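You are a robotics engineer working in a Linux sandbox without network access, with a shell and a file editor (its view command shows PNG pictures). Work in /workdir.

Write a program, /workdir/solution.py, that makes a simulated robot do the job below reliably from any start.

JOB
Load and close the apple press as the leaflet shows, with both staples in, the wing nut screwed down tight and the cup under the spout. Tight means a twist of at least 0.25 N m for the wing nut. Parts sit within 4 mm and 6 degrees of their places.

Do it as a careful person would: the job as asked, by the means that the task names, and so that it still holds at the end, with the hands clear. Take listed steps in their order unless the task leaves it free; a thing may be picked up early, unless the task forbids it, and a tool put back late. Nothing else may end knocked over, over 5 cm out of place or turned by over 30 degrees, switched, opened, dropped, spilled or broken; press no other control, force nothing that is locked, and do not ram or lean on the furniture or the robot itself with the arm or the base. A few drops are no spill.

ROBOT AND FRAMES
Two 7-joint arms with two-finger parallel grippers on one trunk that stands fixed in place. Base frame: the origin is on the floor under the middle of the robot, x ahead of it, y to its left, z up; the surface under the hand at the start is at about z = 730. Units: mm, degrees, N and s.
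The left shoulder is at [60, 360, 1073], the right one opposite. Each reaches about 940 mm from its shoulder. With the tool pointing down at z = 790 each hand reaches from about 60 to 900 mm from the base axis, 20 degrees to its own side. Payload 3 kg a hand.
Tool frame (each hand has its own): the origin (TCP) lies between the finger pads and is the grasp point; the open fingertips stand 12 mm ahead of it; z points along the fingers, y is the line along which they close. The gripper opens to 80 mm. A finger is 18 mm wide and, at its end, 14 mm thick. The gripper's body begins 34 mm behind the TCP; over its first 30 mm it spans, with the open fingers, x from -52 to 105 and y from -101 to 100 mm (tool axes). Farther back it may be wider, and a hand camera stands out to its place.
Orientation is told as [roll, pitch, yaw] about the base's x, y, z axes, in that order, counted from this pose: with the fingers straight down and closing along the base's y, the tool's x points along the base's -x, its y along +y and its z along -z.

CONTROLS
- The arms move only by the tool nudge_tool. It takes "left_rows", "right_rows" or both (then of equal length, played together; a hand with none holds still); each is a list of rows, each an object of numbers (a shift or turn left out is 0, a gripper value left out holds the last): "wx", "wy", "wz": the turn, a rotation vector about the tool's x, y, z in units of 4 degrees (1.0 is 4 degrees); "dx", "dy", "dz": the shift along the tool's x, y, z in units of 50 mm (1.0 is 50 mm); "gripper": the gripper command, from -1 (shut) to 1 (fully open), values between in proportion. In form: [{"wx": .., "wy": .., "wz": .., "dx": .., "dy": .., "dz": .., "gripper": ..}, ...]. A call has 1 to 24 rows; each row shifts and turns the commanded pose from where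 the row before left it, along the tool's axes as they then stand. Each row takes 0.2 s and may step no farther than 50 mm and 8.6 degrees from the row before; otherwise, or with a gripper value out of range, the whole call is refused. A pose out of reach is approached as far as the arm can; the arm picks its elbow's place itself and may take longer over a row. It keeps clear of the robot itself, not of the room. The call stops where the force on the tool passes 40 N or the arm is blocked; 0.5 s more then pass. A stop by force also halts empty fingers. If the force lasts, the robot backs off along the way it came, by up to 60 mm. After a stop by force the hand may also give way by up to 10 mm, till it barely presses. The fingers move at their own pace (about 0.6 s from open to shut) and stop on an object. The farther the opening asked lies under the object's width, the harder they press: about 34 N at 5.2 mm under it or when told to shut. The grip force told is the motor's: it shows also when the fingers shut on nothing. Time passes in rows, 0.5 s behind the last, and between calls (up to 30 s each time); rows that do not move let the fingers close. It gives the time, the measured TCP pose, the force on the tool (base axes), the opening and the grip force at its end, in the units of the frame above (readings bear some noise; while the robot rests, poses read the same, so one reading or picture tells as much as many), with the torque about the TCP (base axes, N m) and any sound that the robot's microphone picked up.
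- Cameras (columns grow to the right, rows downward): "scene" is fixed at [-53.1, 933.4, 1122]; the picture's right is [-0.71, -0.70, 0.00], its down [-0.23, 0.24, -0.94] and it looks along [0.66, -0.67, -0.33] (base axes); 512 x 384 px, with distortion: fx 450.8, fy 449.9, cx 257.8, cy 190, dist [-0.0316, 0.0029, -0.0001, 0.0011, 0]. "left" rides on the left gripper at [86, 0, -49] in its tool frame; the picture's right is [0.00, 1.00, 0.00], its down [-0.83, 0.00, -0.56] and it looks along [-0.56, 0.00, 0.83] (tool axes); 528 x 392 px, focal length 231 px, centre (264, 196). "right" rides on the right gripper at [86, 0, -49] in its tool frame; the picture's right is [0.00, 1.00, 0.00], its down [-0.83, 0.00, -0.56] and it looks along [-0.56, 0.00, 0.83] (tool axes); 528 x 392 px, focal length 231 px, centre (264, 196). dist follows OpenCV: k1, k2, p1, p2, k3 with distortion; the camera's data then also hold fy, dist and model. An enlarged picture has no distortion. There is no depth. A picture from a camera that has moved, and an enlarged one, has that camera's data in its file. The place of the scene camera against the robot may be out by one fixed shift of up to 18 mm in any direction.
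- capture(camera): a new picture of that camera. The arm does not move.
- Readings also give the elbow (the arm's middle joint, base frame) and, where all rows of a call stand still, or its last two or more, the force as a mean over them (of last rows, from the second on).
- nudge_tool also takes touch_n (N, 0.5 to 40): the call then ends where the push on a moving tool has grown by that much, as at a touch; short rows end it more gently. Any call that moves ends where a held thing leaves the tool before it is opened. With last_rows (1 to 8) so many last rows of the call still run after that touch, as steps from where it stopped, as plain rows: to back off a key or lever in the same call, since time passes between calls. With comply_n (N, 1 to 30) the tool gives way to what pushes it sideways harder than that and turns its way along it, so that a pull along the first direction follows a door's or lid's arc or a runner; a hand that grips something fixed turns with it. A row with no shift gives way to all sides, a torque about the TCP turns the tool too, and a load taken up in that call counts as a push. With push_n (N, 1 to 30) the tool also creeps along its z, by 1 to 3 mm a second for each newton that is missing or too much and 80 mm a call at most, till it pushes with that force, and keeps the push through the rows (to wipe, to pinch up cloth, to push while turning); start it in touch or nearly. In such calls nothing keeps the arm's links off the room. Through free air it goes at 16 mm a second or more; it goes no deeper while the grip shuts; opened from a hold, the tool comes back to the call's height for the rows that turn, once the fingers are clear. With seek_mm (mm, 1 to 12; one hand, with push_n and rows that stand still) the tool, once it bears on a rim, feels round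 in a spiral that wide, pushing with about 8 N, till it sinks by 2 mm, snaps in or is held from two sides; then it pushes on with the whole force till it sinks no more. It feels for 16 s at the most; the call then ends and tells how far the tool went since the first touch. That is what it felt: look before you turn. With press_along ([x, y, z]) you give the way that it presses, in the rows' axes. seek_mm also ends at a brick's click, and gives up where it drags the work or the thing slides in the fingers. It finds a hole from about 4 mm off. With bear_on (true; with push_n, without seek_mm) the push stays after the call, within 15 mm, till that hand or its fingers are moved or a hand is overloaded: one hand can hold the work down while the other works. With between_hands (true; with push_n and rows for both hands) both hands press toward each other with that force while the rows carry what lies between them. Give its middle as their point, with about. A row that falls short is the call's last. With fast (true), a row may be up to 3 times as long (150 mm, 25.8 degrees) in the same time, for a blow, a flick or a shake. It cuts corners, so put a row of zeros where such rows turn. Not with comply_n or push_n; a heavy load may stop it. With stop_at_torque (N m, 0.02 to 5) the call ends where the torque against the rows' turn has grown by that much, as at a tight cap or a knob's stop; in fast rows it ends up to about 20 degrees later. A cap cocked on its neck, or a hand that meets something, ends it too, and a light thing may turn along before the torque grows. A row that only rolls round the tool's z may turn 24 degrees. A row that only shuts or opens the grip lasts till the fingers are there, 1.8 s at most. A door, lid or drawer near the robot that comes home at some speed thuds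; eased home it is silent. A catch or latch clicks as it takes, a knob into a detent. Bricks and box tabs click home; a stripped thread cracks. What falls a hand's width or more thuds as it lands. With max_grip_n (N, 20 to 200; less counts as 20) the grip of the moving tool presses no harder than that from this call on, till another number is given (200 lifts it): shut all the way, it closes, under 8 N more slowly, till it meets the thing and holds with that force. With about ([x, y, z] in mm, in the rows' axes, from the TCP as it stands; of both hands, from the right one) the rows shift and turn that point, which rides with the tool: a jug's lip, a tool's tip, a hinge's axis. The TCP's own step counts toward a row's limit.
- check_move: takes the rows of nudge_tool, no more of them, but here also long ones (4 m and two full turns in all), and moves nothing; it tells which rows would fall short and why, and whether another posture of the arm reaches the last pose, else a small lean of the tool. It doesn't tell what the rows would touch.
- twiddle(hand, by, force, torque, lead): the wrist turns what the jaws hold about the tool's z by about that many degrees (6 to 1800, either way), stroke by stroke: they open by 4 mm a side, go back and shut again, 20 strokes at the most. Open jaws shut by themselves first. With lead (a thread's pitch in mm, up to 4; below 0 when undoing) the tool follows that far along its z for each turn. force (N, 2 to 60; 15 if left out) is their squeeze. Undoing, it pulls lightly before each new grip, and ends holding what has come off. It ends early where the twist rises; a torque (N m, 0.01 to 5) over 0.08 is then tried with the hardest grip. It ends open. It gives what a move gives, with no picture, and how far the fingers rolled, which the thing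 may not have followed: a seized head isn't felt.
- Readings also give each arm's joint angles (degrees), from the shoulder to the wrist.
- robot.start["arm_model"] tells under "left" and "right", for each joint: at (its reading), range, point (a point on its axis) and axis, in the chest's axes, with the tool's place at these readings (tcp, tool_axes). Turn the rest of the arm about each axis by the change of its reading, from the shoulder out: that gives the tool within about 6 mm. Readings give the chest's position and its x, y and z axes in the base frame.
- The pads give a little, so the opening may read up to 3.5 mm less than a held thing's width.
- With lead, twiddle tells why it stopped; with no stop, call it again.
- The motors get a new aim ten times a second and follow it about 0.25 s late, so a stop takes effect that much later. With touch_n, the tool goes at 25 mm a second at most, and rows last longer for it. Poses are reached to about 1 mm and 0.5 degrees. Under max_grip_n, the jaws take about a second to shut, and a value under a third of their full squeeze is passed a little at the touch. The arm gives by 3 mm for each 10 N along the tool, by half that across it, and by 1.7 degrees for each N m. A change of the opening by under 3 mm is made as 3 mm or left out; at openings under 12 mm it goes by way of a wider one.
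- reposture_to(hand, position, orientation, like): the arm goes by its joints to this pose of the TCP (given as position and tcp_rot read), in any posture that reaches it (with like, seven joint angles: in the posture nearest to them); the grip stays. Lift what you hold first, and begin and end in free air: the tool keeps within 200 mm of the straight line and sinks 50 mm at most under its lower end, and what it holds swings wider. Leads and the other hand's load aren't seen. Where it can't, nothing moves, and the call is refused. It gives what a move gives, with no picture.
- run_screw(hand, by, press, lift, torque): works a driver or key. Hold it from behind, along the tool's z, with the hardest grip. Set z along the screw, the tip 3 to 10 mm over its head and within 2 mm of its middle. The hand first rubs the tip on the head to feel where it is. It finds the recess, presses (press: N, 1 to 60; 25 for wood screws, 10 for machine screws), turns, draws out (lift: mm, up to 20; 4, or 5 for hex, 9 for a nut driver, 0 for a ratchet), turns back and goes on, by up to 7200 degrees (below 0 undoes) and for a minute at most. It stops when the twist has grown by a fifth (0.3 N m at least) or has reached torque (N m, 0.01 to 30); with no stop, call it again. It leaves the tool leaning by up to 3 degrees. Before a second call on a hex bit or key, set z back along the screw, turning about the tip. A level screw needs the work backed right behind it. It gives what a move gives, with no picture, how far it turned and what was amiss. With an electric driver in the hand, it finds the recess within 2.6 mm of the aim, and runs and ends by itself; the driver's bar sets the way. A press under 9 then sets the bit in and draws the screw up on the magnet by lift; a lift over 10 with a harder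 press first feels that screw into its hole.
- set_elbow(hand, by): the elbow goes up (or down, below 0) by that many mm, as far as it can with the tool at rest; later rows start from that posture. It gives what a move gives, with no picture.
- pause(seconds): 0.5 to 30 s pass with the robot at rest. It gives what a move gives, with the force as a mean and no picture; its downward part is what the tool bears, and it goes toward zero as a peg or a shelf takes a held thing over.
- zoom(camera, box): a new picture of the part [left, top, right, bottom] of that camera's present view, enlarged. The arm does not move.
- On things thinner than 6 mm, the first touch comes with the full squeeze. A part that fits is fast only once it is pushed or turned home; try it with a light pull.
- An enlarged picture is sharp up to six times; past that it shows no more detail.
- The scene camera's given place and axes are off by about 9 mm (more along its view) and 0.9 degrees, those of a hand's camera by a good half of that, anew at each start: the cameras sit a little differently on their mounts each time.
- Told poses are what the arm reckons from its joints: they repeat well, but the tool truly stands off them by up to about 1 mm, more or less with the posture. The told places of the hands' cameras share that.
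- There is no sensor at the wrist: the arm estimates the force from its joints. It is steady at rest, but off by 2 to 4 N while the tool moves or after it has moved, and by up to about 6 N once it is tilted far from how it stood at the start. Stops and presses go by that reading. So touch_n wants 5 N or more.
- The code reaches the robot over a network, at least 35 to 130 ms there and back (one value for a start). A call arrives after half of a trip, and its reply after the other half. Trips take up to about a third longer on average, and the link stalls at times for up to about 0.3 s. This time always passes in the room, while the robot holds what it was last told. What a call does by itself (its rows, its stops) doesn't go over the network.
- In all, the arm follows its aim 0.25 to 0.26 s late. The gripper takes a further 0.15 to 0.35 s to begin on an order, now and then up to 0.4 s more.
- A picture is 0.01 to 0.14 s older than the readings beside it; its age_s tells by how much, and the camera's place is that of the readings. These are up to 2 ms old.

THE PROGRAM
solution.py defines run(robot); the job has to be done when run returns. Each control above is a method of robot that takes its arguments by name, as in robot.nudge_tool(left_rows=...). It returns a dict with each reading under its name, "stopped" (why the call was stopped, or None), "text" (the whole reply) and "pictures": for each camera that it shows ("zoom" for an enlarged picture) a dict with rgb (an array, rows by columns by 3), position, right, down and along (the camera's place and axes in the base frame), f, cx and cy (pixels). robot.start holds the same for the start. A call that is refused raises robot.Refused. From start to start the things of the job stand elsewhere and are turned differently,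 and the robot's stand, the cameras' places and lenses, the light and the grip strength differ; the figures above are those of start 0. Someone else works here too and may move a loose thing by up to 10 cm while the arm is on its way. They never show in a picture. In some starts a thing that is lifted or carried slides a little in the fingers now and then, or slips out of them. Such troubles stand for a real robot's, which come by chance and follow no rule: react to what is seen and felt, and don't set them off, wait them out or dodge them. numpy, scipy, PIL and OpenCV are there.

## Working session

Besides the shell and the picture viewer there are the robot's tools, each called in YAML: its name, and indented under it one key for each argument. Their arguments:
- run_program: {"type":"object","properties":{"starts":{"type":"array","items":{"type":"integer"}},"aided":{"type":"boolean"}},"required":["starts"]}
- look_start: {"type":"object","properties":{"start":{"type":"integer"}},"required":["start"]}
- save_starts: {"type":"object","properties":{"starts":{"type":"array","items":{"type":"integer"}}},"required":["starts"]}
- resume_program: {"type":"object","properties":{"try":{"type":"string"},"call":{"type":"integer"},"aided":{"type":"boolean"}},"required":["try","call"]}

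Start 0 reads:
time_s: 0.0
left_position: [493.5, 192.2, 1092.7]
left_tcp_rot: [0.1, -0.1, 0.0]
left_wrist_force: [0.0, 0.0, 0.0]
left_wrist_torque: [0.0, 0.0, 0.0]
left_grip_width: 79.9
left_grip_force: 0.0
left_joint angles: [12.1, -15.3, 8.6, 132.0, 2.3, 63.1, 19.3]
left_elbow: [51.9, 349.0, 1398.8]
right_position: [573.0, -314.7, 1050.7]
right_tcp_rot: [0.0, -0.1, 0.1]
right_wrist_force: [0.0, 0.0, 0.0]
right_wrist_torque: [0.0, 0.0, 0.0]
right_grip_width: 79.9
right_grip_force: 0.1
right_joint angles: [2.7, -4.3, 2.3, 126.8, 0.2, 57.5, 4.8]
right_elbow: [118.1, -354.0, 1394.0]
chest position: [-0.1, -0.0, 1073.1]
chest axes: [[1.0, 0.0004, 0.0], [-0.0004, 1.0, 0.0], [0.0, 0.0, 1.0]]
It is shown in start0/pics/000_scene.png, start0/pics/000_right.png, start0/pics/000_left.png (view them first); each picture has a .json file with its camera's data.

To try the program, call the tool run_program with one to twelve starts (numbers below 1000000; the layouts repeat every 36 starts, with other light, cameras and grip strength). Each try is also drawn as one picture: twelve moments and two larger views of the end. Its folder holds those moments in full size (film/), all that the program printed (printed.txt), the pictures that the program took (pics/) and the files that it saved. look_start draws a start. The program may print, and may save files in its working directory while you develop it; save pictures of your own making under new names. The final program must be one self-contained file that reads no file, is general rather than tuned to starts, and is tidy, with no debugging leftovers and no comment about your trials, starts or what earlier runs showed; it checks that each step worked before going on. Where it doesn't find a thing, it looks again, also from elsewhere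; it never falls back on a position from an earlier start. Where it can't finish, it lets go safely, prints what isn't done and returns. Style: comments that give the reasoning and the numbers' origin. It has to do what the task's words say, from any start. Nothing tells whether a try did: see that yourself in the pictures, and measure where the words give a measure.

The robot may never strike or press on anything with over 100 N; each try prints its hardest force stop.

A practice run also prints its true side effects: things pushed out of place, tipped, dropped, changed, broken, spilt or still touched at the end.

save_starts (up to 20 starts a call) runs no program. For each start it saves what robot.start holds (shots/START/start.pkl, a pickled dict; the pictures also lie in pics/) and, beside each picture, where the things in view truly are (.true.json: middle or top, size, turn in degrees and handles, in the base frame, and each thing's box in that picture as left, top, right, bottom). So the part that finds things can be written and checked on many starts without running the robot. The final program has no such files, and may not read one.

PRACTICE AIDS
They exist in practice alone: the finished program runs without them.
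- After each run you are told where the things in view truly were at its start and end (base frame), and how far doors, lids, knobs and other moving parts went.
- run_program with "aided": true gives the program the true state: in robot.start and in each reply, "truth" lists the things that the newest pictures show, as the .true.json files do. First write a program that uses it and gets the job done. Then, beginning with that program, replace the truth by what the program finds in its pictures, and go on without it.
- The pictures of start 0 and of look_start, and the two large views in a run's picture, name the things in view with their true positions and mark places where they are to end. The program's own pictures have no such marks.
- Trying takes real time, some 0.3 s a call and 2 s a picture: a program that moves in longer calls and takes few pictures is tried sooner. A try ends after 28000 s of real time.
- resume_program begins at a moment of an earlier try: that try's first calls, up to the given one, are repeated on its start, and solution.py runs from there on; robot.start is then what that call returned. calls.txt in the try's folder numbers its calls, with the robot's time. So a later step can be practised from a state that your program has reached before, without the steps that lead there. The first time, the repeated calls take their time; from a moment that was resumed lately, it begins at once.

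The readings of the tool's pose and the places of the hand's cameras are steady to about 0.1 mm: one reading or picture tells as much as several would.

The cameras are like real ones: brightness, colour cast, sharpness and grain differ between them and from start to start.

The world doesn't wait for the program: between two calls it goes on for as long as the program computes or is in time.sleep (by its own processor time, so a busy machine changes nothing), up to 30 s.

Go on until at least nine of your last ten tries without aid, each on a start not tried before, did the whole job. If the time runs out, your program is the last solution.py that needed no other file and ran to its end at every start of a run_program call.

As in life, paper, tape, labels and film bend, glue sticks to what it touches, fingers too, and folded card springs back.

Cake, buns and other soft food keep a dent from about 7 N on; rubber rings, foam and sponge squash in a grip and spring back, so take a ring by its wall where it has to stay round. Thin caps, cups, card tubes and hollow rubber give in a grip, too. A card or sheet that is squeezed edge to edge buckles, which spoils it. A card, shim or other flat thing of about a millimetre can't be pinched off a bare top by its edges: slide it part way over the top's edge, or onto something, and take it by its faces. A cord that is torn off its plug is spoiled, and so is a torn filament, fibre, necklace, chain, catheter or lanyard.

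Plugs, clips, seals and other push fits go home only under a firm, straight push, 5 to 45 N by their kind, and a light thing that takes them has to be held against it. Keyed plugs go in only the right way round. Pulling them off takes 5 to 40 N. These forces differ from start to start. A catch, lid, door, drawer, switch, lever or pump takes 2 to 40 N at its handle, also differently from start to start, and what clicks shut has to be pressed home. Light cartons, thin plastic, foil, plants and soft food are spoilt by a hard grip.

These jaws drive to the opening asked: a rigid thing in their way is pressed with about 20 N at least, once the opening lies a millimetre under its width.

```bash
cd /workdir; ls -laR . | head -50; cat start0/pics/*.json; nproc; free -g; python3 -c "import cv2, numpy, scipy; print(cv2.__version__, numpy.__version__, scipy.__version__)"
```

```text
.:
total 16
drwxr-xr-x  4 agent agent 4096 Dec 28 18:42 .
drwxr-xr-x 22 root  root  4096 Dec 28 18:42 ..
drwxr-xr-x  2 agent agent 4096 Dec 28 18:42 pics
drwxr-xr-x  3 agent agent 4096 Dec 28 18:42 start0

./pics:
total 8
drwxr-xr-x 2 agent agent 4096 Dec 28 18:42 .
drwxr-xr-x 4 agent agent 4096 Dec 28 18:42 ..

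./start0:
total 12
drwxr-xr-x 3 agent agent 4096 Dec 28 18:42 .
drwxr-xr-x 4 agent agent 4096 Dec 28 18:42 ..
drwxr-xr-x 2 agent agent 4096 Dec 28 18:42 pics

./start0/pics:
total 884
drwxr-xr-x 2 agent agent   4096 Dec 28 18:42 .
drwxr-xr-x 3 agent agent   4096 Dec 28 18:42 ..
-rw-r--r-- 1 agent agent    193 Jan  1  1970 000_left.json
-rw-r--r-- 1 agent agent 328188 Jan  1  1970 000_left.png
-rw-r--r-- 1 agent agent    194 Jan  1  1970 000_right.json
-rw-r--r-- 1 agent agent 240923 Jan  1  1970 000_right.png
-rw-r--r-- 1 agent agent    276 Jan  1  1970 000_scene.json
-rw-r--r-- 1 agent agent 309990 Jan  1  1970 000_scene.png
{"position": [407.9, 191.8, 1141.4], "right": [0.0007, 1.0, 0.0038], "down": [0.8261, -0.0027, 0.5637], "along": [0.5637, 0.0027, -0.8261], "f": 230.7, "cx": 264.0, "cy": 196.0, "age_s": 0.031}{"position": [487.8, -315.4, 1098.8], "right": [-0.0017, 1.0, 0.0012], "down": [0.8266, 0.0008, 0.5628], "along": [0.5628, 0.0019, -0.8266], "f": 230.7, "cx": 264.0, "cy": 196.0, "age_s": 0.036}{"position": [-53.1, 933.4, 1122.0], "right": [-0.7126, -0.7016, 0.0], "down": [-0.2331, 0.2368, -0.9432], "along": [0.6617, -0.6721, -0.3323], "f": 450.8, "cx": 257.8, "cy": 190.0, "fy": 449.9, "dist": [-0.0316, 0.0029, -0.0001, 0.0011, 0], "model": "radial", "age_s": 0.033}2
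               total        used        free      shared  buff/cache   available
Mem:               3           0           3           0           0           3
Swap:              0           0           0
4.12.0 2.3.5 1.16.1
```

View /workdir/start0/pics/000_scene.png

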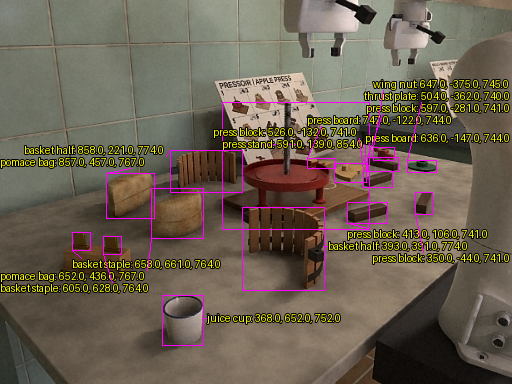

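View /workdir/start0/pics/000_right.png

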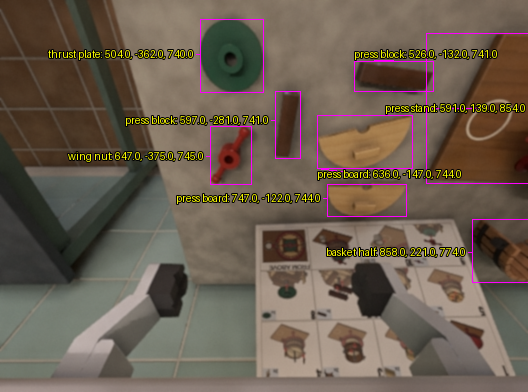

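View /workdir/start0/pics/000_left.png

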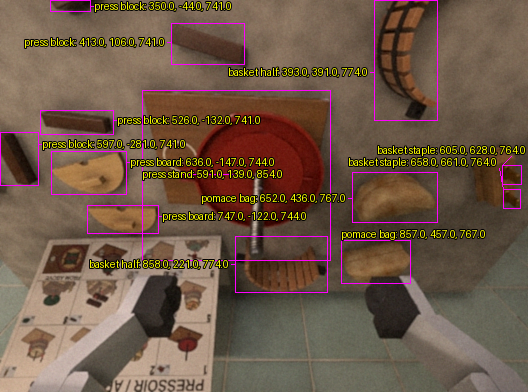

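save_starts:
  starts: [0,1,2,3,4,5,6,7,8,9,10,11,12,13,14,15,16,17,18,19]

```text
shots/0: start.pkl, pics/000_scene.true.json, pics/000_right.true.json, pics/000_left.true.json
shots/1: start.pkl, pics/000_scene.true.json, pics/000_right.true.json, pics/000_left.true.json
shots/2: start.pkl, pics/000_scene.true.json, pics/000_right.true.json, pics/000_left.true.json
shots/3: start.pkl, pics/000_scene.true.json, pics/000_right.true.json, pics/000_left.true.json
shots/4: start.pkl, pics/000_scene.true.json, pics/000_right.true.json, pics/000_left.true.json
shots/5: start.pkl, pics/000_scene.true.json, pics/000_right.true.json, pics/000_left.true.json
shots/6: start.pkl, pics/000_scene.true.json, pics/000_right.true.json, pics/000_left.true.json
shots/7: start.pkl, pics/000_scene.true.json, pics/000_right.true.json, pics/000_left.true.json
shots/8: start.pkl, pics/000_scene.true.json, pics/000_right.true.json, pics/000_left.true.json
shots/9: start.pkl, pics/000_scene.true.json, pics/000_right.true.json, pics/000_left.true.json
shots/10: start.pkl, pics/000_scene.true.json, pics/000_right.true.json, pics/000_left.true.json
shots/11: start.pkl, pics/000_scene.true.json, pics/000_right.true.json, pics/000_left.true.json
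shots/12: start.pkl, pics/000_scene.true.json, pics/000_right.true.json, pics/000_left.true.json
shots/13: start.pkl, pics/000_scene.true.json, pics/000_right.true.json, pics/000_left.true.json
shots/14: start.pkl, pics/000_scene.true.json, pics/000_right.true.json, pics/000_left.true.json
shots/15: start.pkl, pics/000_scene.true.json, pics/000_right.true.json, pics/000_left.true.json
shots/16: start.pkl, pics/000_scene.true.json, pics/000_right.true.json, pics/000_left.true.json
shots/17: start.pkl, pics/000_scene.true.json, pics/000_right.true.json, pics/000_left.true.json
shots/18: start.pkl, pics/000_scene.true.json, pics/000_right.true.json, pics/000_left.true.json
shots/19: start.pkl, pics/000_scene.true.json, pics/000_right.true.json, pics/000_left.true.json
```

look_start:
  start: 1

```text
time_s: 0.0
left_position: [480.8, 294.2, 1092.6]
left_tcp_rot: [0.0, 0.0, 0.0]
left_wrist_force: [0.0, 0.0, 0.0]
left_wrist_torque: [0.0, 0.0, 0.0]
left_grip_width: 80.1
left_grip_force: 0.0
left_joint angles: [3.5, -22.2, 4.9, 138.5, 2.1, 63.6, 7.2]
left_elbow: [16.1, 356.1, 1396.9]
right_position: [599.4, -163.0, 1067.9]
right_tcp_rot: [0.0, 0.0, 0.0]
right_wrist_force: [0.0, 0.0, 0.0]
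right_wrist_torque: [0.0, 0.0, 0.0]
right_grip_width: 80.1
right_grip_force: 0.0
right_joint angles: [15.3, 4.7, 4.9, 113.1, -0.4, 62.1, 20.4]
right_elbow: [161.9, -325.0, 1380.9]
chest position: [-0.1, -0.1, 1072.9]
chest axes: [[1.0, 0.0, 0.0], [0.0, 1.0, 0.0], [0.0, 0.0, 1.0]]
pictures: runs/002_start1/pics/000_scene.png, runs/002_start1/pics/000_right.png, runs/002_start1/pics/000_left.png
```

```bash
cd /workdir; ls -R shots/0 runs; cat shots/0/pics/000_scene.true.json; echo; python3 -c "
import pickle
s=pickle.load(open('shots/0/start.pkl','rb'))
for k,v in s.items():
    if k=='pictures':
        for c,p in v.items(): print(c,{a:(b.shape if a=='rgb' else b) for a,b in p.items()})
    else: print(k,v)
"
```

```text
runs:
002_start1

runs/002_start1:
pics

runs/002_start1/pics:
000_left.json
000_left.png
000_right.json
000_right.png
000_scene.json
000_scene.png

shots/0:
pics
start.pkl

shots/0/pics:
000_left.json
000_left.png
000_left.true.json
000_right.json
000_right.png
000_right.true.json
000_scene.json
000_scene.png
000_scene.true.json
{"time_s": 0.0, "things": [{"name": "press stand", "centre": [591.0, 139.0, 854.0], "size": [300.0, 220.0, 248.0], "yaw": -92.0, "tilt": 0, "foot_top_z": [730.0, 978.0], "box": [222, 102, 369, 229]}, {"name": "basket half", "centre": [393.0, 391.0, 774.0], "size": [208.0, 81.0, 88.0], "yaw": 170.0, "tilt": 0, "foot_top_z": [730.0, 818.0], "box": [242, 207, 324, 290]}, {"name": "pomace bag", "centre": [857.0, 457.0, 767.0], "size": [140.0, 57.0, 74.0], "yaw": -70.0, "tilt": 0, "foot_top_z": [730.0, 804.0], "box": [106, 173, 154, 218]}, {"name": "press board", "centre": [636.0, -147.0, 744.0], "size": [147.0, 71.0, 28.0], "yaw": -75.0, "tilt": 0, "foot_top_z": [730.0, 758.0], "box": [334, 163, 366, 182]}, {"name": "basket staple",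 "centre": [658.0, 661.0, 764.0], "size": [8.0, 32.0, 60.0], "yaw": -58.0, "tilt": 0, "foot_top_z": [734.0, 794.0], "box": [72, 232, 90, 250]}, {"name": "press block", "centre": [526.0, -132.0, 741.0], "size": [24.0, 100.0, 22.0], "yaw": 173.0, "tilt": 0, "foot_top_z": [730.0, 752.0], "box": [363, 171, 392, 187]}, {"name": "press block", "centre": [413.0, 106.0, 741.0], "size": [24.0, 100.0, 22.0], "yaw": 165.0, "tilt": 0, "foot_top_z": [730.0, 752.0], "box": [347, 202, 387, 223]}, {"name": "basket half", "centre": [858.0, 221.0, 774.0], "size": [208.0, 81.0, 88.0], "yaw": -102.0, "tilt": 0, "foot_top_z": [730.0, 818.0], "box": [170, 150, 242, 192]}, {"name": "pomace bag", "centre": [652.0, 436.0, 767.0], "size": [140.0, 57.0, 74.0], "yaw": 105.0, "tilt": 0, "foot_top_z": [730.0, 804.0], "box": [151, 188, 203, 238]}, {"name": "press board", "centre": [747.0, -122.0, 744.0], "size": [147.0, 71.0, 28.0], "yaw": -90.0, "tilt": 0, "foot_top_z": [730.0, 758.0], "box": [307, 158, 335, 168]}, {"name": "basket staple", "centre": [605.0, 628.0, 764.0], "size": [8.0, 32.0, 60.0], "yaw": -58.0, "tilt": 0, "foot_top_z": [734.0, 794.0], "box": [103, 236, 121, 254]}, {"name": "press block", "centre": [350.0, -44.0, 741.0], "size": [24.0, 100.0, 22.0], "yaw": 17.0, "tilt": 0, "foot_top_z": [730.0, 752.0], "box": [415, 192, 432, 214]}, {"name": "press block", "centre": [597.0, -281.0, 741.0], "size": [24.0, 100.0, 22.0], "yaw": -96.0, "tilt": 0, "foot_top_z": [730.0, 752.0], "box": [367, 157, 398, 171]}, {"name": "thrust plate", "centre": [504.0, -362.0, 740.0], "size": [88.0, 88.0, 20.0], "yaw": 175.0, "tilt": 0, "foot_top_z": [730.0, 750.0], "box": [407, 160, 436, 172]}, {"name": "juice cup", "centre": [368.0, 652.0, 752.0], "size": [54.0, 51.0, 44.0], "yaw": -159.0, "tilt": 0, "foot_top_z":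 [730.0, 774.0], "box": [162, 295, 203, 345]}, {"name": "wing nut", "centre": [647.0, -375.0, 745.0], "size": [116.0, 36.0, 30.0], "yaw": -33.0, "tilt": 0, "foot_top_z": [730.0, 760.0], "box": [373, 147, 394, 160]}]}
stopped None
text time_s: 0.0
left_position: [493.5, 192.2, 1092.7]
left_tcp_rot: [0.1, -0.1, 0.0]
left_wrist_force: [0.0, 0.0, 0.0]
left_wrist_torque: [0.0, 0.0, 0.0]
left_grip_width: 79.9
left_grip_force: 0.0
left_joint angles: [12.1, -15.3, 8.6, 132.0, 2.3, 63.1, 19.3]
left_elbow: [51.9, 349.0, 1398.8]
right_position: [573.0, -314.7, 1050.7]
right_tcp_rot: [0.0, -0.1, 0.1]
right_wrist_force: [0.0, 0.0, 0.0]
right_wrist_torque: [0.0, 0.0, 0.0]
right_grip_width: 79.9
right_grip_force: 0.1
right_joint angles: [2.7, -4.3, 2.3, 126.8, 0.2, 57.5, 4.8]
right_elbow: [118.1, -354.0, 1394.0]
chest position: [-0.1, -0.0, 1073.1]
chest axes: [[1.0, 0.0004, 0.0], [-0.0004, 1.0, 0.0], [0.0, 0.0, 1.0]]
time_s 0.0
left_position [493.5, 192.2, 1092.7]
left_tcp_rot [0.1, -0.1, 0.0]
left_wrist_force [0.0, 0.0, 0.0]
left_wrist_torque [0.0, 0.0, 0.0]
left_grip_width 79.9
left_grip_force 0.0
left_joint angles [12.1, -15.3, 8.6, 132.0, 2.3, 63.1, 19.3]
left_elbow [51.9, 349.0, 1398.8]
right_position [573.0, -314.7, 1050.7]
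right_tcp_rot [0.0, -0.1, 0.1]
right_wrist_force [0.0, 0.0, 0.0]
right_wrist_torque [0.0, 0.0, 0.0]
right_grip_width 79.9
right_grip_force 0.1
right_joint angles [2.7, -4.3, 2.3, 126.8, 0.2, 57.5, 4.8]
right_elbow [118.1, -354.0, 1394.0]
chest position [-0.1, -0.0, 1073.1]
chest axes [[1.0, 0.0004, 0.0], [-0.0004, 1.0, 0.0], [0.0, 0.0, 1.0]]
scene {'position': array([ -53.1,  933.4, 1122. ]), 'right': array([-0.7126, -0.7016,  0.    ]), 'down': array([-0.2331,  0.2368, -0.9432]), 'along': array([ 0.6617, -0.6721, -0.3323]), 'f': 450.8, 'cx': 257.8, 'cy': 190.0, 'fy': 449.9, 'dist': array([-0.0316,  0.0029, -0.0001,  0.0011,  0.    ]), 'model': 'radial', 'age_s': 0.033, 'rgb': (384, 512, 3)}
right {'position': array([ 487.8, -315.4, 1098.8]), 'right': array([-0.0017,  1.    ,  0.0012]), 'down': array([8.266e-01, 8.000e-04, 5.628e-01]), 'along': array([ 0.5628,  0.0019, -0.8266]), 'f': 230.7, 'cx': 264.0, 'cy': 196.0, 'age_s': 0.036, 'rgb': (392, 528, 3)}
left {'position': array([ 407.9,  191.8, 1141.4]), 'right': array([7.0e-04, 1.0e+00, 3.8e-03]), 'down': array([ 0.8261, -0.0027,  0.5637]), 'along': array([ 0.5637,  0.0027, -0.8261]), 'f': 230.7, 'cx': 264.0, 'cy': 196.0, 'age_s': 0.031, 'rgb': (392, 528, 3)}
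arm_model {'left': {'at': [12.09, -15.34, 8.58, 132.0, 2.34, 63.12, 19.29], 'range': [[-164.0, 164.0], [-99.0, 99.0], [-164.0, 164.0], [6.0, 174.0], [-164.0, 164.0], [-33.0, 179.0], [-209.0, 119.0]], 'point': [[60.0, 360.0, 0.0], [60.0, 360.0, 0.0], [-21.8, 377.5, 304.7], [52.6, 349.0, 326.3], [410.1, 220.4, 226.7], [410.1, 220.4, 226.7], [493.4, 191.6, 119.9]], 'axis': [[0.0, 0.0, -1.0], [0.2095, 0.9778, 0.0], [0.2587, -0.0554, -0.9644], [0.3479, 0.9367, 0.0395], [-0.8428, 0.294, 0.4509], [0.3308, 0.9437, 0.0031], [-0.0022, -0.0025, 1.0]], 'slides': [False, False, False, False, False, False, False], 'tcp': [493.6, 191.8, 19.9], 'tool_axes': [[-1.0, 0.0006, -0.0022], [0.0006, 1.0, 0.0025], [0.0022, 0.0025, -1.0]]}, 'right': {'at': [2.7, -4.32, 2.27, 126.8, 0.17, 57.47, 4.78], 'range': [[-164.0, 164.0], [-99.0, 99.0], [-164.0, 164.0], [6.0, 174.0], [-164.0, 164.0], [-33.0, 179.0], [-209.0, 119.0]], 'point': [[60.0, -360.0, 0.0], [60.0, -360.0, 0.0], [36.2, -361.1, 315.1], [118.2, -354.0, 321.3], [485.1, -322.5, 184.7], [485.1, -322.5, 184.7], [572.8, -315.1, 77.8]], 'axis': [[0.0, 0.0, 1.0], [-0.0472, 0.9989, 0.0], [-0.0753, -0.0036, 0.9972], [-0.0866, 0.9962, -0.003], [0.8406, 0.0714, -0.537], [-0.085, 0.9964, -0.0005], [0.0009, -0.0004, -1.0]], 'slides': [False, False, False, False, False, False, False], 'tcp': [572.9, -315.1, -22.2], 'tool_axes': [[-1.0, -0.0017, -0.0009], [-0.0017, 1.0, -0.0004], [0.0009, -0.0004, -1.0]]}}
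```

View /workdir/runs/002_start1/pics/000_scene.png

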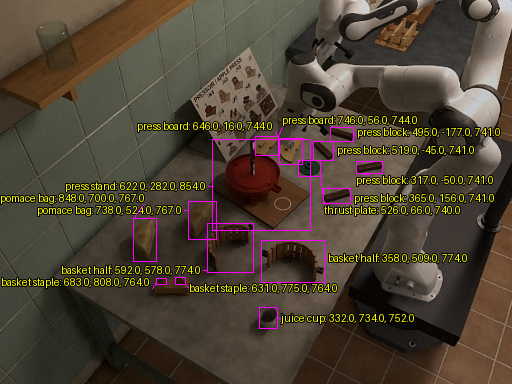

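```bash
cd /workdir; mkdir -p tmp; cat > tmp/mont.py <<'E'
import pickle,numpy as np,cv2,json
ims=[]
for i in range(20):
    s=pickle.load(open(f'shots/{i}/start.pkl','rb'))
    im=s['pictures']['scene']['rgb'].copy()
    print(i,im.shape,s['pictures']['scene']['position'],s['pictures']['scene']['f'],s['left_position'],s['right_position'],s['chest position'], s['pictures']['left']['rgb'].shape, s['pictures']['left']['f'])
    im=cv2.resize(im,(512,384))
    cv2.putText(im,str(i),(5,20),0,0.7,(255,255,0),2)
    ims.append(im)
for k in range(0,20,12):
    a=ims[k:k+12]
    while len(a)<12:a.append(np.zeros_like(a[0]))
    m=np.vstack([np.hstack(a[j:j+4]) for j in (0,4,8)])
    cv2.imwrite(f'tmp/m{k}.png',m[...,::-1])
for i in range(20):
    th={}
    for c in ('scene','left','right'):
        for t in json.load(open(f'shots/{i}/pics/000_{c}.true.json'))['things']:
            th[(t['name'],tuple(t['centre']))]=t
    print(i)
    for k,t in sorted(th.items()): print('   ',t['name'],t['centre'],t['size'],t['yaw'],t['tilt'])
E
python3 tmp/mont.py | head -130
```

```text
0 (384, 512, 3) [ -53.1  933.4 1122. ] 450.8 [493.5, 192.2, 1092.7] [573.0, -314.7, 1050.7] [-0.1, -0.0, 1073.1] (392, 528, 3) 230.7
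1 (384, 512, 3) [ -26.5 1399.5 2167.1] 499.4 [480.8, 294.2, 1092.6] [599.4, -163.0, 1067.9] [-0.1, -0.1, 1072.9] (392, 528, 3) 230.7
2 (384, 512, 3) [  31.  1041.2 1804. ] 460.7 [481.0, 190.0, 1012.0] [529.7, -337.9, 1043.5] [0.2, 0.0, 1072.9] (392, 528, 3) 230.7
3 (384, 512, 3) [ 279.2   33.7 1930.9] 298.3 [566.1, 132.8, 1050.1] [501.7, -268.8, 1008.9] [-0.1, 0.0, 1073.0] (392, 528, 3) 230.7
4 (384, 512, 3) [ 229.3  142.9 1863. ] 388.8 [511.5, 99.2, 1082.1] [493.3, -407.1, 1040.6] [0.0, -0.1, 1073.1] (392, 528, 3) 230.7
5 (384, 512, 3) [ 160.5  394.3 2272. ] 499.4 [627.8, 226.1, 1001.5] [501.1, -205.6, 990.4] [0.2, -0.2, 1073.0] (392, 528, 3) 230.7
6 (384, 512, 3) [ 120.3 -999.5 2165.5] 499.4 [638.3, 253.6, 1038.4] [601.9, -256.0, 1011.9] [-0.2, 0.2, 1072.8] (392, 528, 3) 230.7
7 (384, 512, 3) [ 301.   316.4 1883.9] 332.0 [579.0, 126.9, 1032.5] [608.3, -337.9, 1059.6] [-0.1, -0.1, 1073.1] (392, 528, 3) 230.7
8 (384, 512, 3) [ 223.8  989.2 1238.9] 413.0 [540.2, 202.0, 1065.5] [531.3, -286.9, 991.8] [0.0, -0.1, 1073.0] (392, 528, 3) 230.7
9 (384, 512, 3) [   9.6  892.7 1586.7] 401.5 [482.0, 177.8, 1031.0] [545.7, -219.3, 991.8] [-0.2, -0.2, 1073.0] (392, 528, 3) 230.7
10 (384, 512, 3) [ 163.3 1037.2 1419.6] 371.3 [587.5, 289.3, 1097.7] [633.3, -245.1, 1050.1] [-0.0, -0.0, 1073.0] (392, 528, 3) 230.7
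11 (384, 512, 3) [  50.9  831.6 1398.9] 437.9 [482.9, 50.2, 996.4] [463.2, -293.9, 1032.0] [-0.0, 0.1, 1073.0] (392, 528, 3) 230.7
12 (384, 512, 3) [   4.4  825.2 1585.5] 404.7 [629.9, 152.4, 1070.7] [561.8, -282.7, 1026.0] [0.2, -0.1, 1073.0] (392, 528, 3) 230.7
13 (384, 512, 3) [ 138.1  -26.6 2175.8] 499.4 [607.0, 254.9, 1002.9] [598.9, -191.5, 1007.8] [0.0, -0.1, 1072.9] (392, 528, 3) 230.7
14 (384, 512, 3) [ -36.1  823.1 1628.1] 449.1 [609.9, 296.5, 1089.2] [614.1, -209.1, 1096.1] [-0.2, 0.0, 1073.0] (392, 528, 3) 230.7
15 (384, 512, 3) [ -62.1 1109.6 1595.9] 499.4 [564.0, 127.5, 1064.4] [466.9, -284.7, 1096.9] [-0.1, 0.0, 1073.0] (392, 528, 3) 230.7
16 (384, 512, 3) [  -45.  -1011.   2026.6] 499.4 [502.9, 208.9, 1055.6] [484.8, -173.6, 1048.7] [-0.0, 0.1, 1072.9] (392, 528, 3) 230.7
17 (384, 512, 3) [ 279.2 -886.8 1777.1] 499.4 [611.2, 118.9, 1022.4] [466.7, -348.3, 1079.8] [0.1, -0.1, 1073.0] (392, 528, 3) 230.7
18 (384, 512, 3) [ 300.7   86.8 1917.3] 338.9 [531.4, 316.5, 1039.1] [546.5, -167.2, 996.4] [-0.0, 0.1, 1073.0] (392, 528, 3) 230.7
19 (384, 512, 3) [  69.7  370.6 2176.2] 495.1 [611.8, 187.0, 995.7] [617.5, -306.0, 1041.5] [0.1, -0.0, 1073.1] (392, 528, 3) 230.7
0
    basket half [393.0, 391.0, 774.0] [208.0, 81.0, 88.0] 170.0 0
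    basket half [858.0, 221.0, 774.0] [208.0, 81.0, 88.0] -102.0 0
    basket staple [605.0, 628.0, 764.0] [8.0, 32.0, 60.0] -58.0 0
    basket staple [658.0, 661.0, 764.0] [8.0, 32.0, 60.0] -58.0 0
    juice cup [368.0, 652.0, 752.0] [54.0, 51.0, 44.0] -159.0 0
    pomace bag [652.0, 436.0, 767.0] [140.0, 57.0, 74.0] 105.0 0
    pomace bag [857.0, 457.0, 767.0] [140.0, 57.0, 74.0] -70.0 0
    press block [350.0, -44.0, 741.0] [24.0, 100.0, 22.0] 17.0 0
    press block [413.0, 106.0, 741.0] [24.0, 100.0, 22.0] 165.0 0
    press block [526.0, -132.0, 741.0] [24.0, 100.0, 22.0] 173.0 0
    press block [597.0, -281.0, 741.0] [24.0, 100.0, 22.0] -96.0 0
    press board [636.0, -147.0, 744.0] [147.0, 71.0, 28.0] -75.0 0
    press board [747.0, -122.0, 744.0] [147.0, 71.0, 28.0] -90.0 0
    press stand [591.0, 139.0, 854.0] [300.0, 220.0, 248.0] -92.0 0
    thrust plate [504.0, -362.0, 740.0] [88.0, 88.0, 20.0] 175.0 0
    wing nut [647.0, -375.0, 745.0] [116.0, 36.0, 30.0] -33.0 0
1
    basket half [358.0, 509.0, 774.0] [208.0, 81.0, 88.0] -170.0 0
    basket half [592.0, 578.0, 774.0] [208.0, 81.0, 88.0] -100.0 0
    basket staple [631.0, 775.0, 764.0] [8.0, 32.0, 60.0] -58.0 0
    basket staple [683.0, 808.0, 764.0] [8.0, 32.0, 60.0] -58.0 0
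    juice cup [332.0, 734.0, 752.0] [54.0, 51.0, 44.0] 168.0 0
    pomace bag [738.0, 524.0, 767.0] [140.0, 57.0, 74.0] -86.0 0
    pomace bag [848.0, 700.0, 767.0] [140.0, 57.0, 74.0] -62.0 0
    press block [317.0, -50.0, 741.0] [24.0, 100.0, 22.0] 135.0 0
    press block [365.0, 156.0, 741.0] [24.0, 100.0, 22.0] -39.0 0
    press block [495.0, -177.0, 741.0] [24.0, 100.0, 22.0] -86.0 0
    press block [519.0, -45.0, 741.0] [24.0, 100.0, 22.0] 63.0 0
    press board [646.0, 16.0, 744.0] [147.0, 71.0, 28.0] -80.0 0
    press board [746.0, 56.0, 744.0] [147.0, 71.0, 28.0] -89.0 0
    press stand [622.0, 282.0, 854.0] [300.0, 220.0, 248.0] 170.0 0
    thrust plate [526.0, 66.0, 740.0] [88.0, 88.0, 20.0] 99.0 0
    wing nut [755.0, -141.0, 745.0] [116.0, 36.0, 30.0] -64.0 0
2
    basket half [436.0, 598.0, 774.0] [208.0, 81.0, 88.0] -107.0 0
    basket half [601.0, 457.0, 774.0] [208.0, 81.0, 88.0] -80.0 0
    basket staple [645.0, 677.0, 764.0] [8.0, 32.0, 60.0] -68.0 0
    basket staple [702.0, 701.0, 764.0] [8.0, 32.0, 60.0] -68.0 0
    juice cup [312.0, 286.0, 752.0] [54.0, 51.0, 44.0] -169.0 0
    pomace bag [787.0, 400.0, 767.0] [140.0, 57.0, 74.0] -32.0 0
    pomace bag [896.0, 547.0, 767.0] [140.0, 57.0, 74.0] 178.0 0
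    press block [314.0, 176.0, 741.0] [24.0, 100.0, 22.0] -150.0 0
    press block [422.0, 59.0, 741.0] [24.0, 100.0, 22.0] 17.0 0
    press block [478.0, -56.0, 741.0] [24.0, 100.0, 22.0] -143.0 0
    press block [512.0, -192.0, 741.0] [24.0, 100.0, 22.0] 168.0 0
    press board [631.0, -114.0, 744.0] [147.0, 71.0, 28.0] -96.0 0
    press board [752.0, -64.0, 744.0] [147.0, 71.0, 28.0] -99.0 0
    press stand [646.0, 155.0, 854.0] [300.0, 220.0, 248.0] 179.0 0
    thrust plate [649.0, -270.0, 740.0] [88.0, 88.0, 20.0] -155.0 0
    wing nut [765.0, -281.0, 745.0] [116.0, 36.0, 30.0] 69.0 0
3
    basket half [409.0, 539.0, 774.0] [208.0, 81.0, 88.0] -81.0 0
    basket half [594.0, 468.0, 774.0] [208.0, 81.0, 88.0] -115.0 0
    basket staple [615.0, 651.0, 764.0] [8.0, 32.0, 60.0] -96.0 0
    basket staple [677.0, 644.0, 764.0] [8.0, 32.0, 60.0] -96.0 0
    juice cup [590.0, 786.0, 752.0] [54.0, 51.0, 44.0] 38.0 0
    pomace bag [792.0, 487.0, 767.0] [140.0, 57.0, 74.0] 94.0 0
    pomace bag [876.0, 292.0, 767.0] [140.0, 57.0, 74.0] -150.0 0
    press block [385.0, -220.0, 741.0] [24.0, 100.0, 22.0] 164.0 0
    press block [385.0, -64.0, 741.0] [24.0, 100.0, 22.0] 169.0 0
    press block [625.0, 99.0, 741.0] [24.0, 100.0, 22.0] -175.0 0
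    press block [671.0, -249.0, 741.0] [24.0, 100.0, 22.0] 137.0 0
    press board [643.0, -98.0, 744.0] [147.0, 71.0, 28.0] -99.0 0
    press board [764.0, -52.0, 744.0] [147.0, 71.0, 28.0] -88.0 0
    press stand [405.0, 205.0, 854.0] [300.0, 220.0, 248.0] 171.0 0
    thrust plate [551.0, -292.0, 740.0] [88.0, 88.0, 20.0] 153.0 0
    wing nut [769.0, -270.0, 745.0] [116.0, 36.0, 30.0] -82.0 0
4
    basket half [476.0, 340.0, 774.0] [208.0, 81.0, 88.0] -44.0 0
    basket half [693.0, 336.0, 774.0] [208.0, 81.0, 88.0] -88.0 0
    basket staple [587.0, 574.0, 764.0] [8.0, 32.0, 60.0] -115.0 0
    basket staple [643.0, 548.0, 764.0] [8.0, 32.0, 60.0] -115.0 0
    juice cup [408.0, 527.0, 752.0] [54.0, 51.0, 44.0] 153.0 0
    pomace bag [847.0, 301.0, 767.0] [140.0, 57.0, 74.0] -122.0 0
    pomace bag [884.0, 513.0, 767.0] [140.0, 57.0, 74.0] -14.0 0
    press block [308.0, -5.0, 741.0] [24.0, 100.0, 22.0] 148.0 0
    press block [436.0, -321.0, 741.0] [24.0, 100.0, 22.0] -92.0 0
    press block [525.0, -172.0, 741.0] [24.0, 100.0, 22.0] 131.0 0
    press block [744.0, -363.0, 741.0] [24.0, 100.0, 22.0] 160.0 0
    press board [627.0, -148.0, 744.0] [147.0, 71.0, 28.0] -88.0 0
    press board [720.0, -167.0, 744.0] [147.0, 71.0, 28.0] -93.0 0
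    press stand [578.0, 83.0, 854.0] [300.0, 220.0, 248.0] -8.0 0
    thrust plate [634.0, -315.0, 740.0] [88.0, 88.0, 20.0] -101.0 0
    wing nut [619.0, -470.0, 745.0] [116.0, 36.0, 30.0] 175.0 0
5
    basket half [339.0, 667.0, 774.0] [208.0, 81.0, 88.0] 100.0 0
    basket half [641.0, 588.0, 774.0] [208.0, 81.0, 88.0] -103.0 0
    basket staple [517.0, 774.0, 764.0] [8.0, 32.0, 60.0] -98.0 0
    basket staple [578.0, 765.0, 764.0] [8.0, 32.0, 60.0] -98.0 0
    juice cup [590.0, 860.0, 752.0] [54.0, 51.0, 44.0] -90.0 0
    pomace bag [826.0, 705.0, 767.0] [140.0, 57.0, 74.0] -97.0 0
    pomace bag [838.0, 520.0, 767.0] [140.0, 57.0, 74.0] 18.0 0
    press block [362.0, 54.0, 741.0] [24.0, 100.0, 22.0] 34.0 0
    press block [396.0, -179.0, 741.0] [24.0, 100.0, 22.0] 113.0 0
    press block [542.0, 27.0, 741.0] [24.0, 100.0, 22.0] -143.0 0
    press block [547.0, -112.0, 741.0] [24.0, 100.0, 22.0] -173.0 0
    press board [642.0, 12.0, 744.0] [147.0, 71.0, 28.0] -97.0 0
    press board [755.0, 22.0, 744.0] [147.0, 71.0, 28.0] -89.0 0
    press stand [554.0, 282.0, 854.0] [300.0, 220.0, 248.0] -87.0 0
    thrust plate [657.0, -151.0, 740.0] [88.0, 88.0, 20.0] -124.0 0
    wing nut [804.0, -211.0, 745.0] [116.0, 36.0, 30.0] -74.0 0
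6
    basket half [487.0, 496.0, 774.0] [208.0, 81.0, 88.0] 102.0 0
    basket half [643.0, 443.0, 774.0] [208.0, 81.0, 88.0] -87.0 0
    basket staple [589.0, 650.0, 764.0] [8.0, 32.0, 60.0] -90.0 0
    basket staple [651.0, 650.0, 764.0] [8.0, 32.0, 60.0] -90.0 0
    juice cup [394.0, 699.0, 752.0] [54.0, 51.0, 44.0] 50.0 0
    pomace bag [772.0, 578.0, 767.0] [140.0, 57.0, 74.0] -127.0 0
    pomace bag [822.0, 455.0, 767.0] [140.0, 57.0, 74.0] -177.0 0
```

View /workdir/tmp/m0.png

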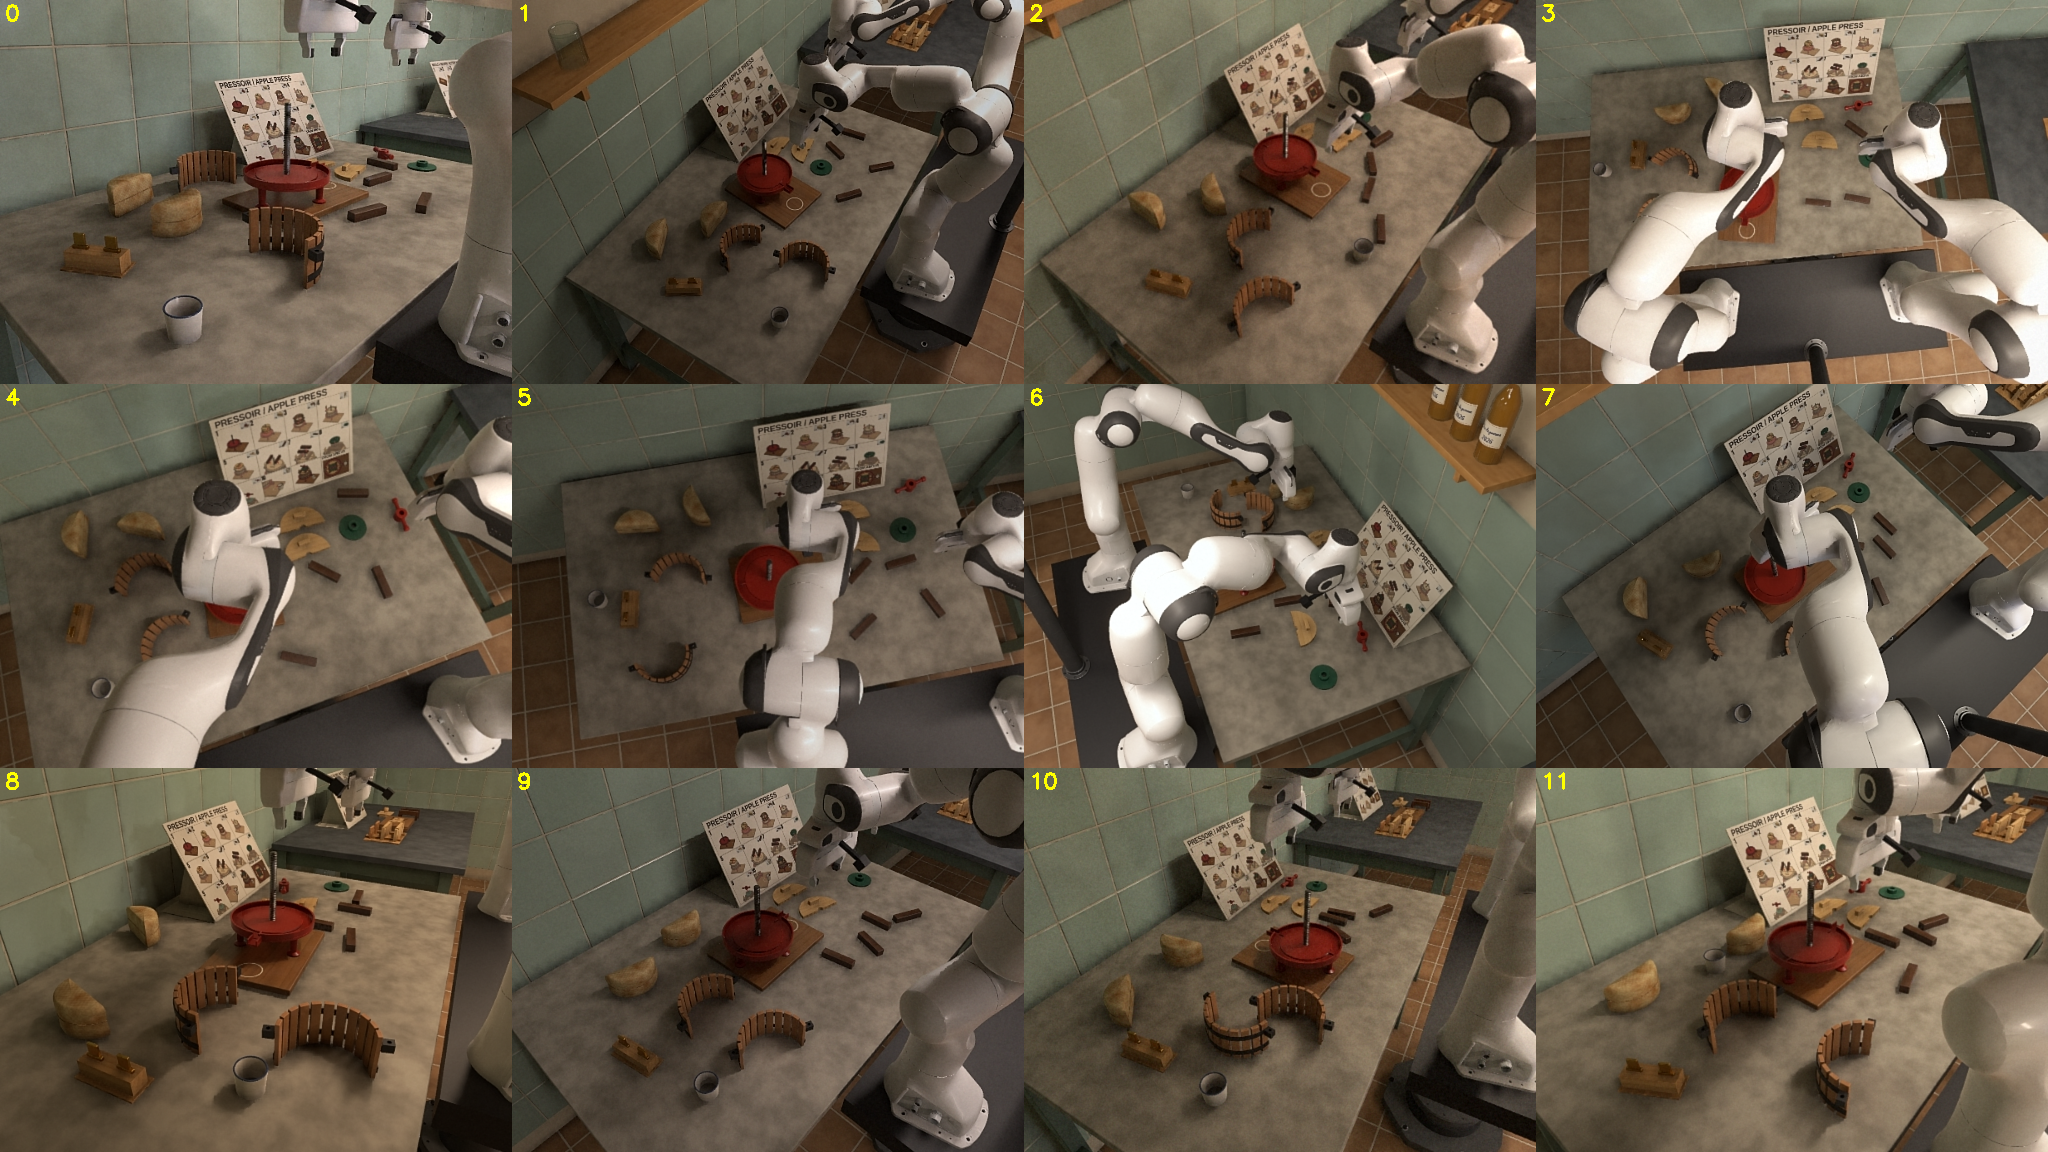

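```bash
cd /workdir; cat > solution.py <<'E'
import numpy as np
def run(robot):
    r=robot.zoom(camera='scene',box=[1750-1536,10,1890-1536,115])
    print(r['text'])
    print({k:(v if k!='rgb' else v.shape) for k,v in r['pictures']['zoom'].items()})
    x0,y0=222,15
    for i in range(2):
        for j in range(2):
            robot.zoom(camera='scene',box=[x0+i*55,y0+j*40,x0+i*55+68,y0+j*40+51])
E
```

```text
(no output)
```

run_program:
  starts: [3]
  aided: true

```text
start 3: the program ran to its end; ended at 0 s after 5 calls; force stops 0; side effects: none; picture: runs/003_start3/film.png
truly, at the start (base frame, mm): press stand middle [405.0, 205.0, 854.0], turned 171.0 degrees; basket half middle [409.0, 539.0, 774.0], turned -81.0 degrees; pomace bag middle [876.0, 292.0, 767.0], turned -150.0 degrees; press board middle [643.0, -98.0, 744.0], turned -99.0 degrees; basket staple middle [677.0, 644.0, 764.0], turned -96.0 degrees; press block middle [385.0, -64.0, 741.0], turned 169.0 degrees; press block middle [671.0, -249.0, 741.0], turned 137.0 degrees; basket half middle [594.0, 468.0, 774.0], turned -115.0 degrees; pomace bag middle [792.0, 487.0, 767.0], turned 94.0 degrees; press board middle [764.0, -52.0, 744.0], turned -88.0 degrees; basket staple middle [615.0, 651.0, 764.0], turned -96.0 degrees; press block middle [625.0, 99.0, 741.0], turned -175.0 degrees; press block middle [385.0, -220.0, 741.0], turned 164.0 degrees; thrust plate middle [551.0, -292.0, 740.0], turned 153.0 degrees; juice cup middle [590.0, 786.0, 752.0], turned 38.0 degrees; wing nut middle [769.0, -270.0, 745.0], turned -82.0 degrees
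truly, at the end (base frame, mm): press stand middle [405.0, 205.0, 854.0], turned 171.0 degrees; basket half middle [409.0, 539.0, 774.0], turned -81.0 degrees; pomace bag middle [876.0, 292.0, 767.0], turned -150.0 degrees; press board middle [643.0, -98.0, 744.0], turned -99.0 degrees; basket staple middle [677.0, 644.0, 764.0], turned -96.0 degrees; press block middle [385.0, -64.0, 741.0], turned 169.0 degrees; press block middle [671.0, -249.0, 741.0], turned 137.0 degrees; basket half middle [594.0, 468.0, 774.0], turned -115.0 degrees; pomace bag middle [792.0, 487.0, 767.0], turned 94.0 degrees; press board middle [764.0, -52.0, 744.0], turned -88.0 degrees; basket staple middle [615.0, 651.0, 764.0], turned -96.0 degrees; press block middle [625.0, 99.0, 741.0], turned -175.0 degrees; press block middle [385.0, -220.0, 741.0], turned 164.0 degrees; thrust plate middle [551.0, -292.0, 740.0], turned 153.0 degrees; juice cup middle [590.0, 786.0, 752.0], turned 38.0 degrees; wing nut middle [769.0, -270.0, 745.0], turned -82.0 degrees
3.57 times; it has an f, cx and cy of its own
{'position': array([ 279.2,   33.7, 1930.9]), 'right': array([-0.0764, -0.9971,  0.    ]), 'down': array([-0.9834,  0.0754, -0.1648]), 'along': array([ 0.1643, -0.0126, -0.9863]), 'f': 1064.7, 'cx': 161.5, 'cy': 652.5, 'age_s': 0.071, 'rgb': (384, 512, 3)}
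```

save_starts:
  starts: [20,21,22,23,24,25,26,27,28,29,30,31,32,33,34,35]

```text
shots/20: start.pkl, pics/000_scene.true.json, pics/000_right.true.json, pics/000_left.true.json
shots/21: start.pkl, pics/000_scene.true.json, pics/000_right.true.json, pics/000_left.true.json
shots/22: start.pkl, pics/000_scene.true.json, pics/000_right.true.json, pics/000_left.true.json
shots/23: start.pkl, pics/000_scene.true.json, pics/000_right.true.json, pics/000_left.true.json
shots/24: start.pkl, pics/000_scene.true.json, pics/000_right.true.json, pics/000_left.true.json
shots/25: start.pkl, pics/000_scene.true.json, pics/000_right.true.json, pics/000_left.true.json
shots/26: start.pkl, pics/000_scene.true.json, pics/000_right.true.json, pics/000_left.true.json
shots/27: start.pkl, pics/000_scene.true.json, pics/000_right.true.json, pics/000_left.true.json
shots/28: start.pkl, pics/000_scene.true.json, pics/000_right.true.json, pics/000_left.true.json
shots/29: start.pkl, pics/000_scene.true.json, pics/000_right.true.json, pics/000_left.true.json
shots/30: start.pkl, pics/000_scene.true.json, pics/000_right.true.json, pics/000_left.true.json
shots/31: start.pkl, pics/000_scene.true.json, pics/000_right.true.json, pics/000_left.true.json
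shots/32: start.pkl, pics/000_scene.true.json, pics/000_right.true.json, pics/000_left.true.json
shots/33: start.pkl, pics/000_scene.true.json, pics/000_right.true.json, pics/000_left.true.json
shots/34: start.pkl, pics/000_scene.true.json, pics/000_right.true.json, pics/000_left.true.json
shots/35: start.pkl, pics/000_scene.true.json, pics/000_right.true.json, pics/000_left.true.json
```

```bash
cd /workdir; ls -R runs/003_start3; cat runs/003_start3/calls.txt; cat runs/003_start3/printed.txt; python3 -c "
import cv2,glob,numpy as np
f=sorted(glob.glob('runs/003_start3/pics/*zoom*.png'));print(f)
a=[cv2.imread(x) for x in f]
print([x.shape for x in a])
m=np.vstack([np.hstack([a[1],a[3]]),np.hstack([a[2],a[4]])])
cv2.imwrite('tmp/a.png',cv2.resize(m,None,fx=1.6,fy=1.6,interpolation=cv2.INTER_CUBIC))"
```

```text
runs/003_start3:
calls.txt
film
film.png
pics
printed.txt
solution.py

runs/003_start3/film:
00_0s.png
01_0s.png
02_0s.png
03_0s.png
04_0s.png
05_0s.png
06_0s.png
07_0s.png
08_0s.png
09_0s.png
10_0s.png
11_0s.png

runs/003_start3/pics:
000_left.json
000_left.png
000_right.json
000_right.png
000_scene.json
000_scene.png
001_zoom.json
001_zoom.png
002_zoom.json
002_zoom.png
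003_zoom.json
003_zoom.png
004_zoom.json
004_zoom.png
005_zoom.json
005_zoom.png
1 0.1 s zoom
2 0.1 s zoom
3 0.2 s zoom
4 0.3 s zoom
5 0.4 s zoom
3.57 times; it has an f, cx and cy of its own
{'position': array([ 279.2,   33.7, 1930.9]), 'right': array([-0.0764, -0.9971,  0.    ]), 'down': array([-0.9834,  0.0754, -0.1648]), 'along': array([ 0.1643, -0.0126, -0.9863]), 'f': 1064.7, 'cx': 161.5, 'cy': 652.5, 'age_s': 0.071, 'rgb': (384, 512, 3)}
['runs/003_start3/pics/001_zoom.png', 'runs/003_start3/pics/002_zoom.png', 'runs/003_start3/pics/003_zoom.png', 'runs/003_start3/pics/004_zoom.png', 'runs/003_start3/pics/005_zoom.png']
[(384, 512, 3), (384, 512, 3), (384, 512, 3), (384, 512, 3), (384, 512, 3)]
```

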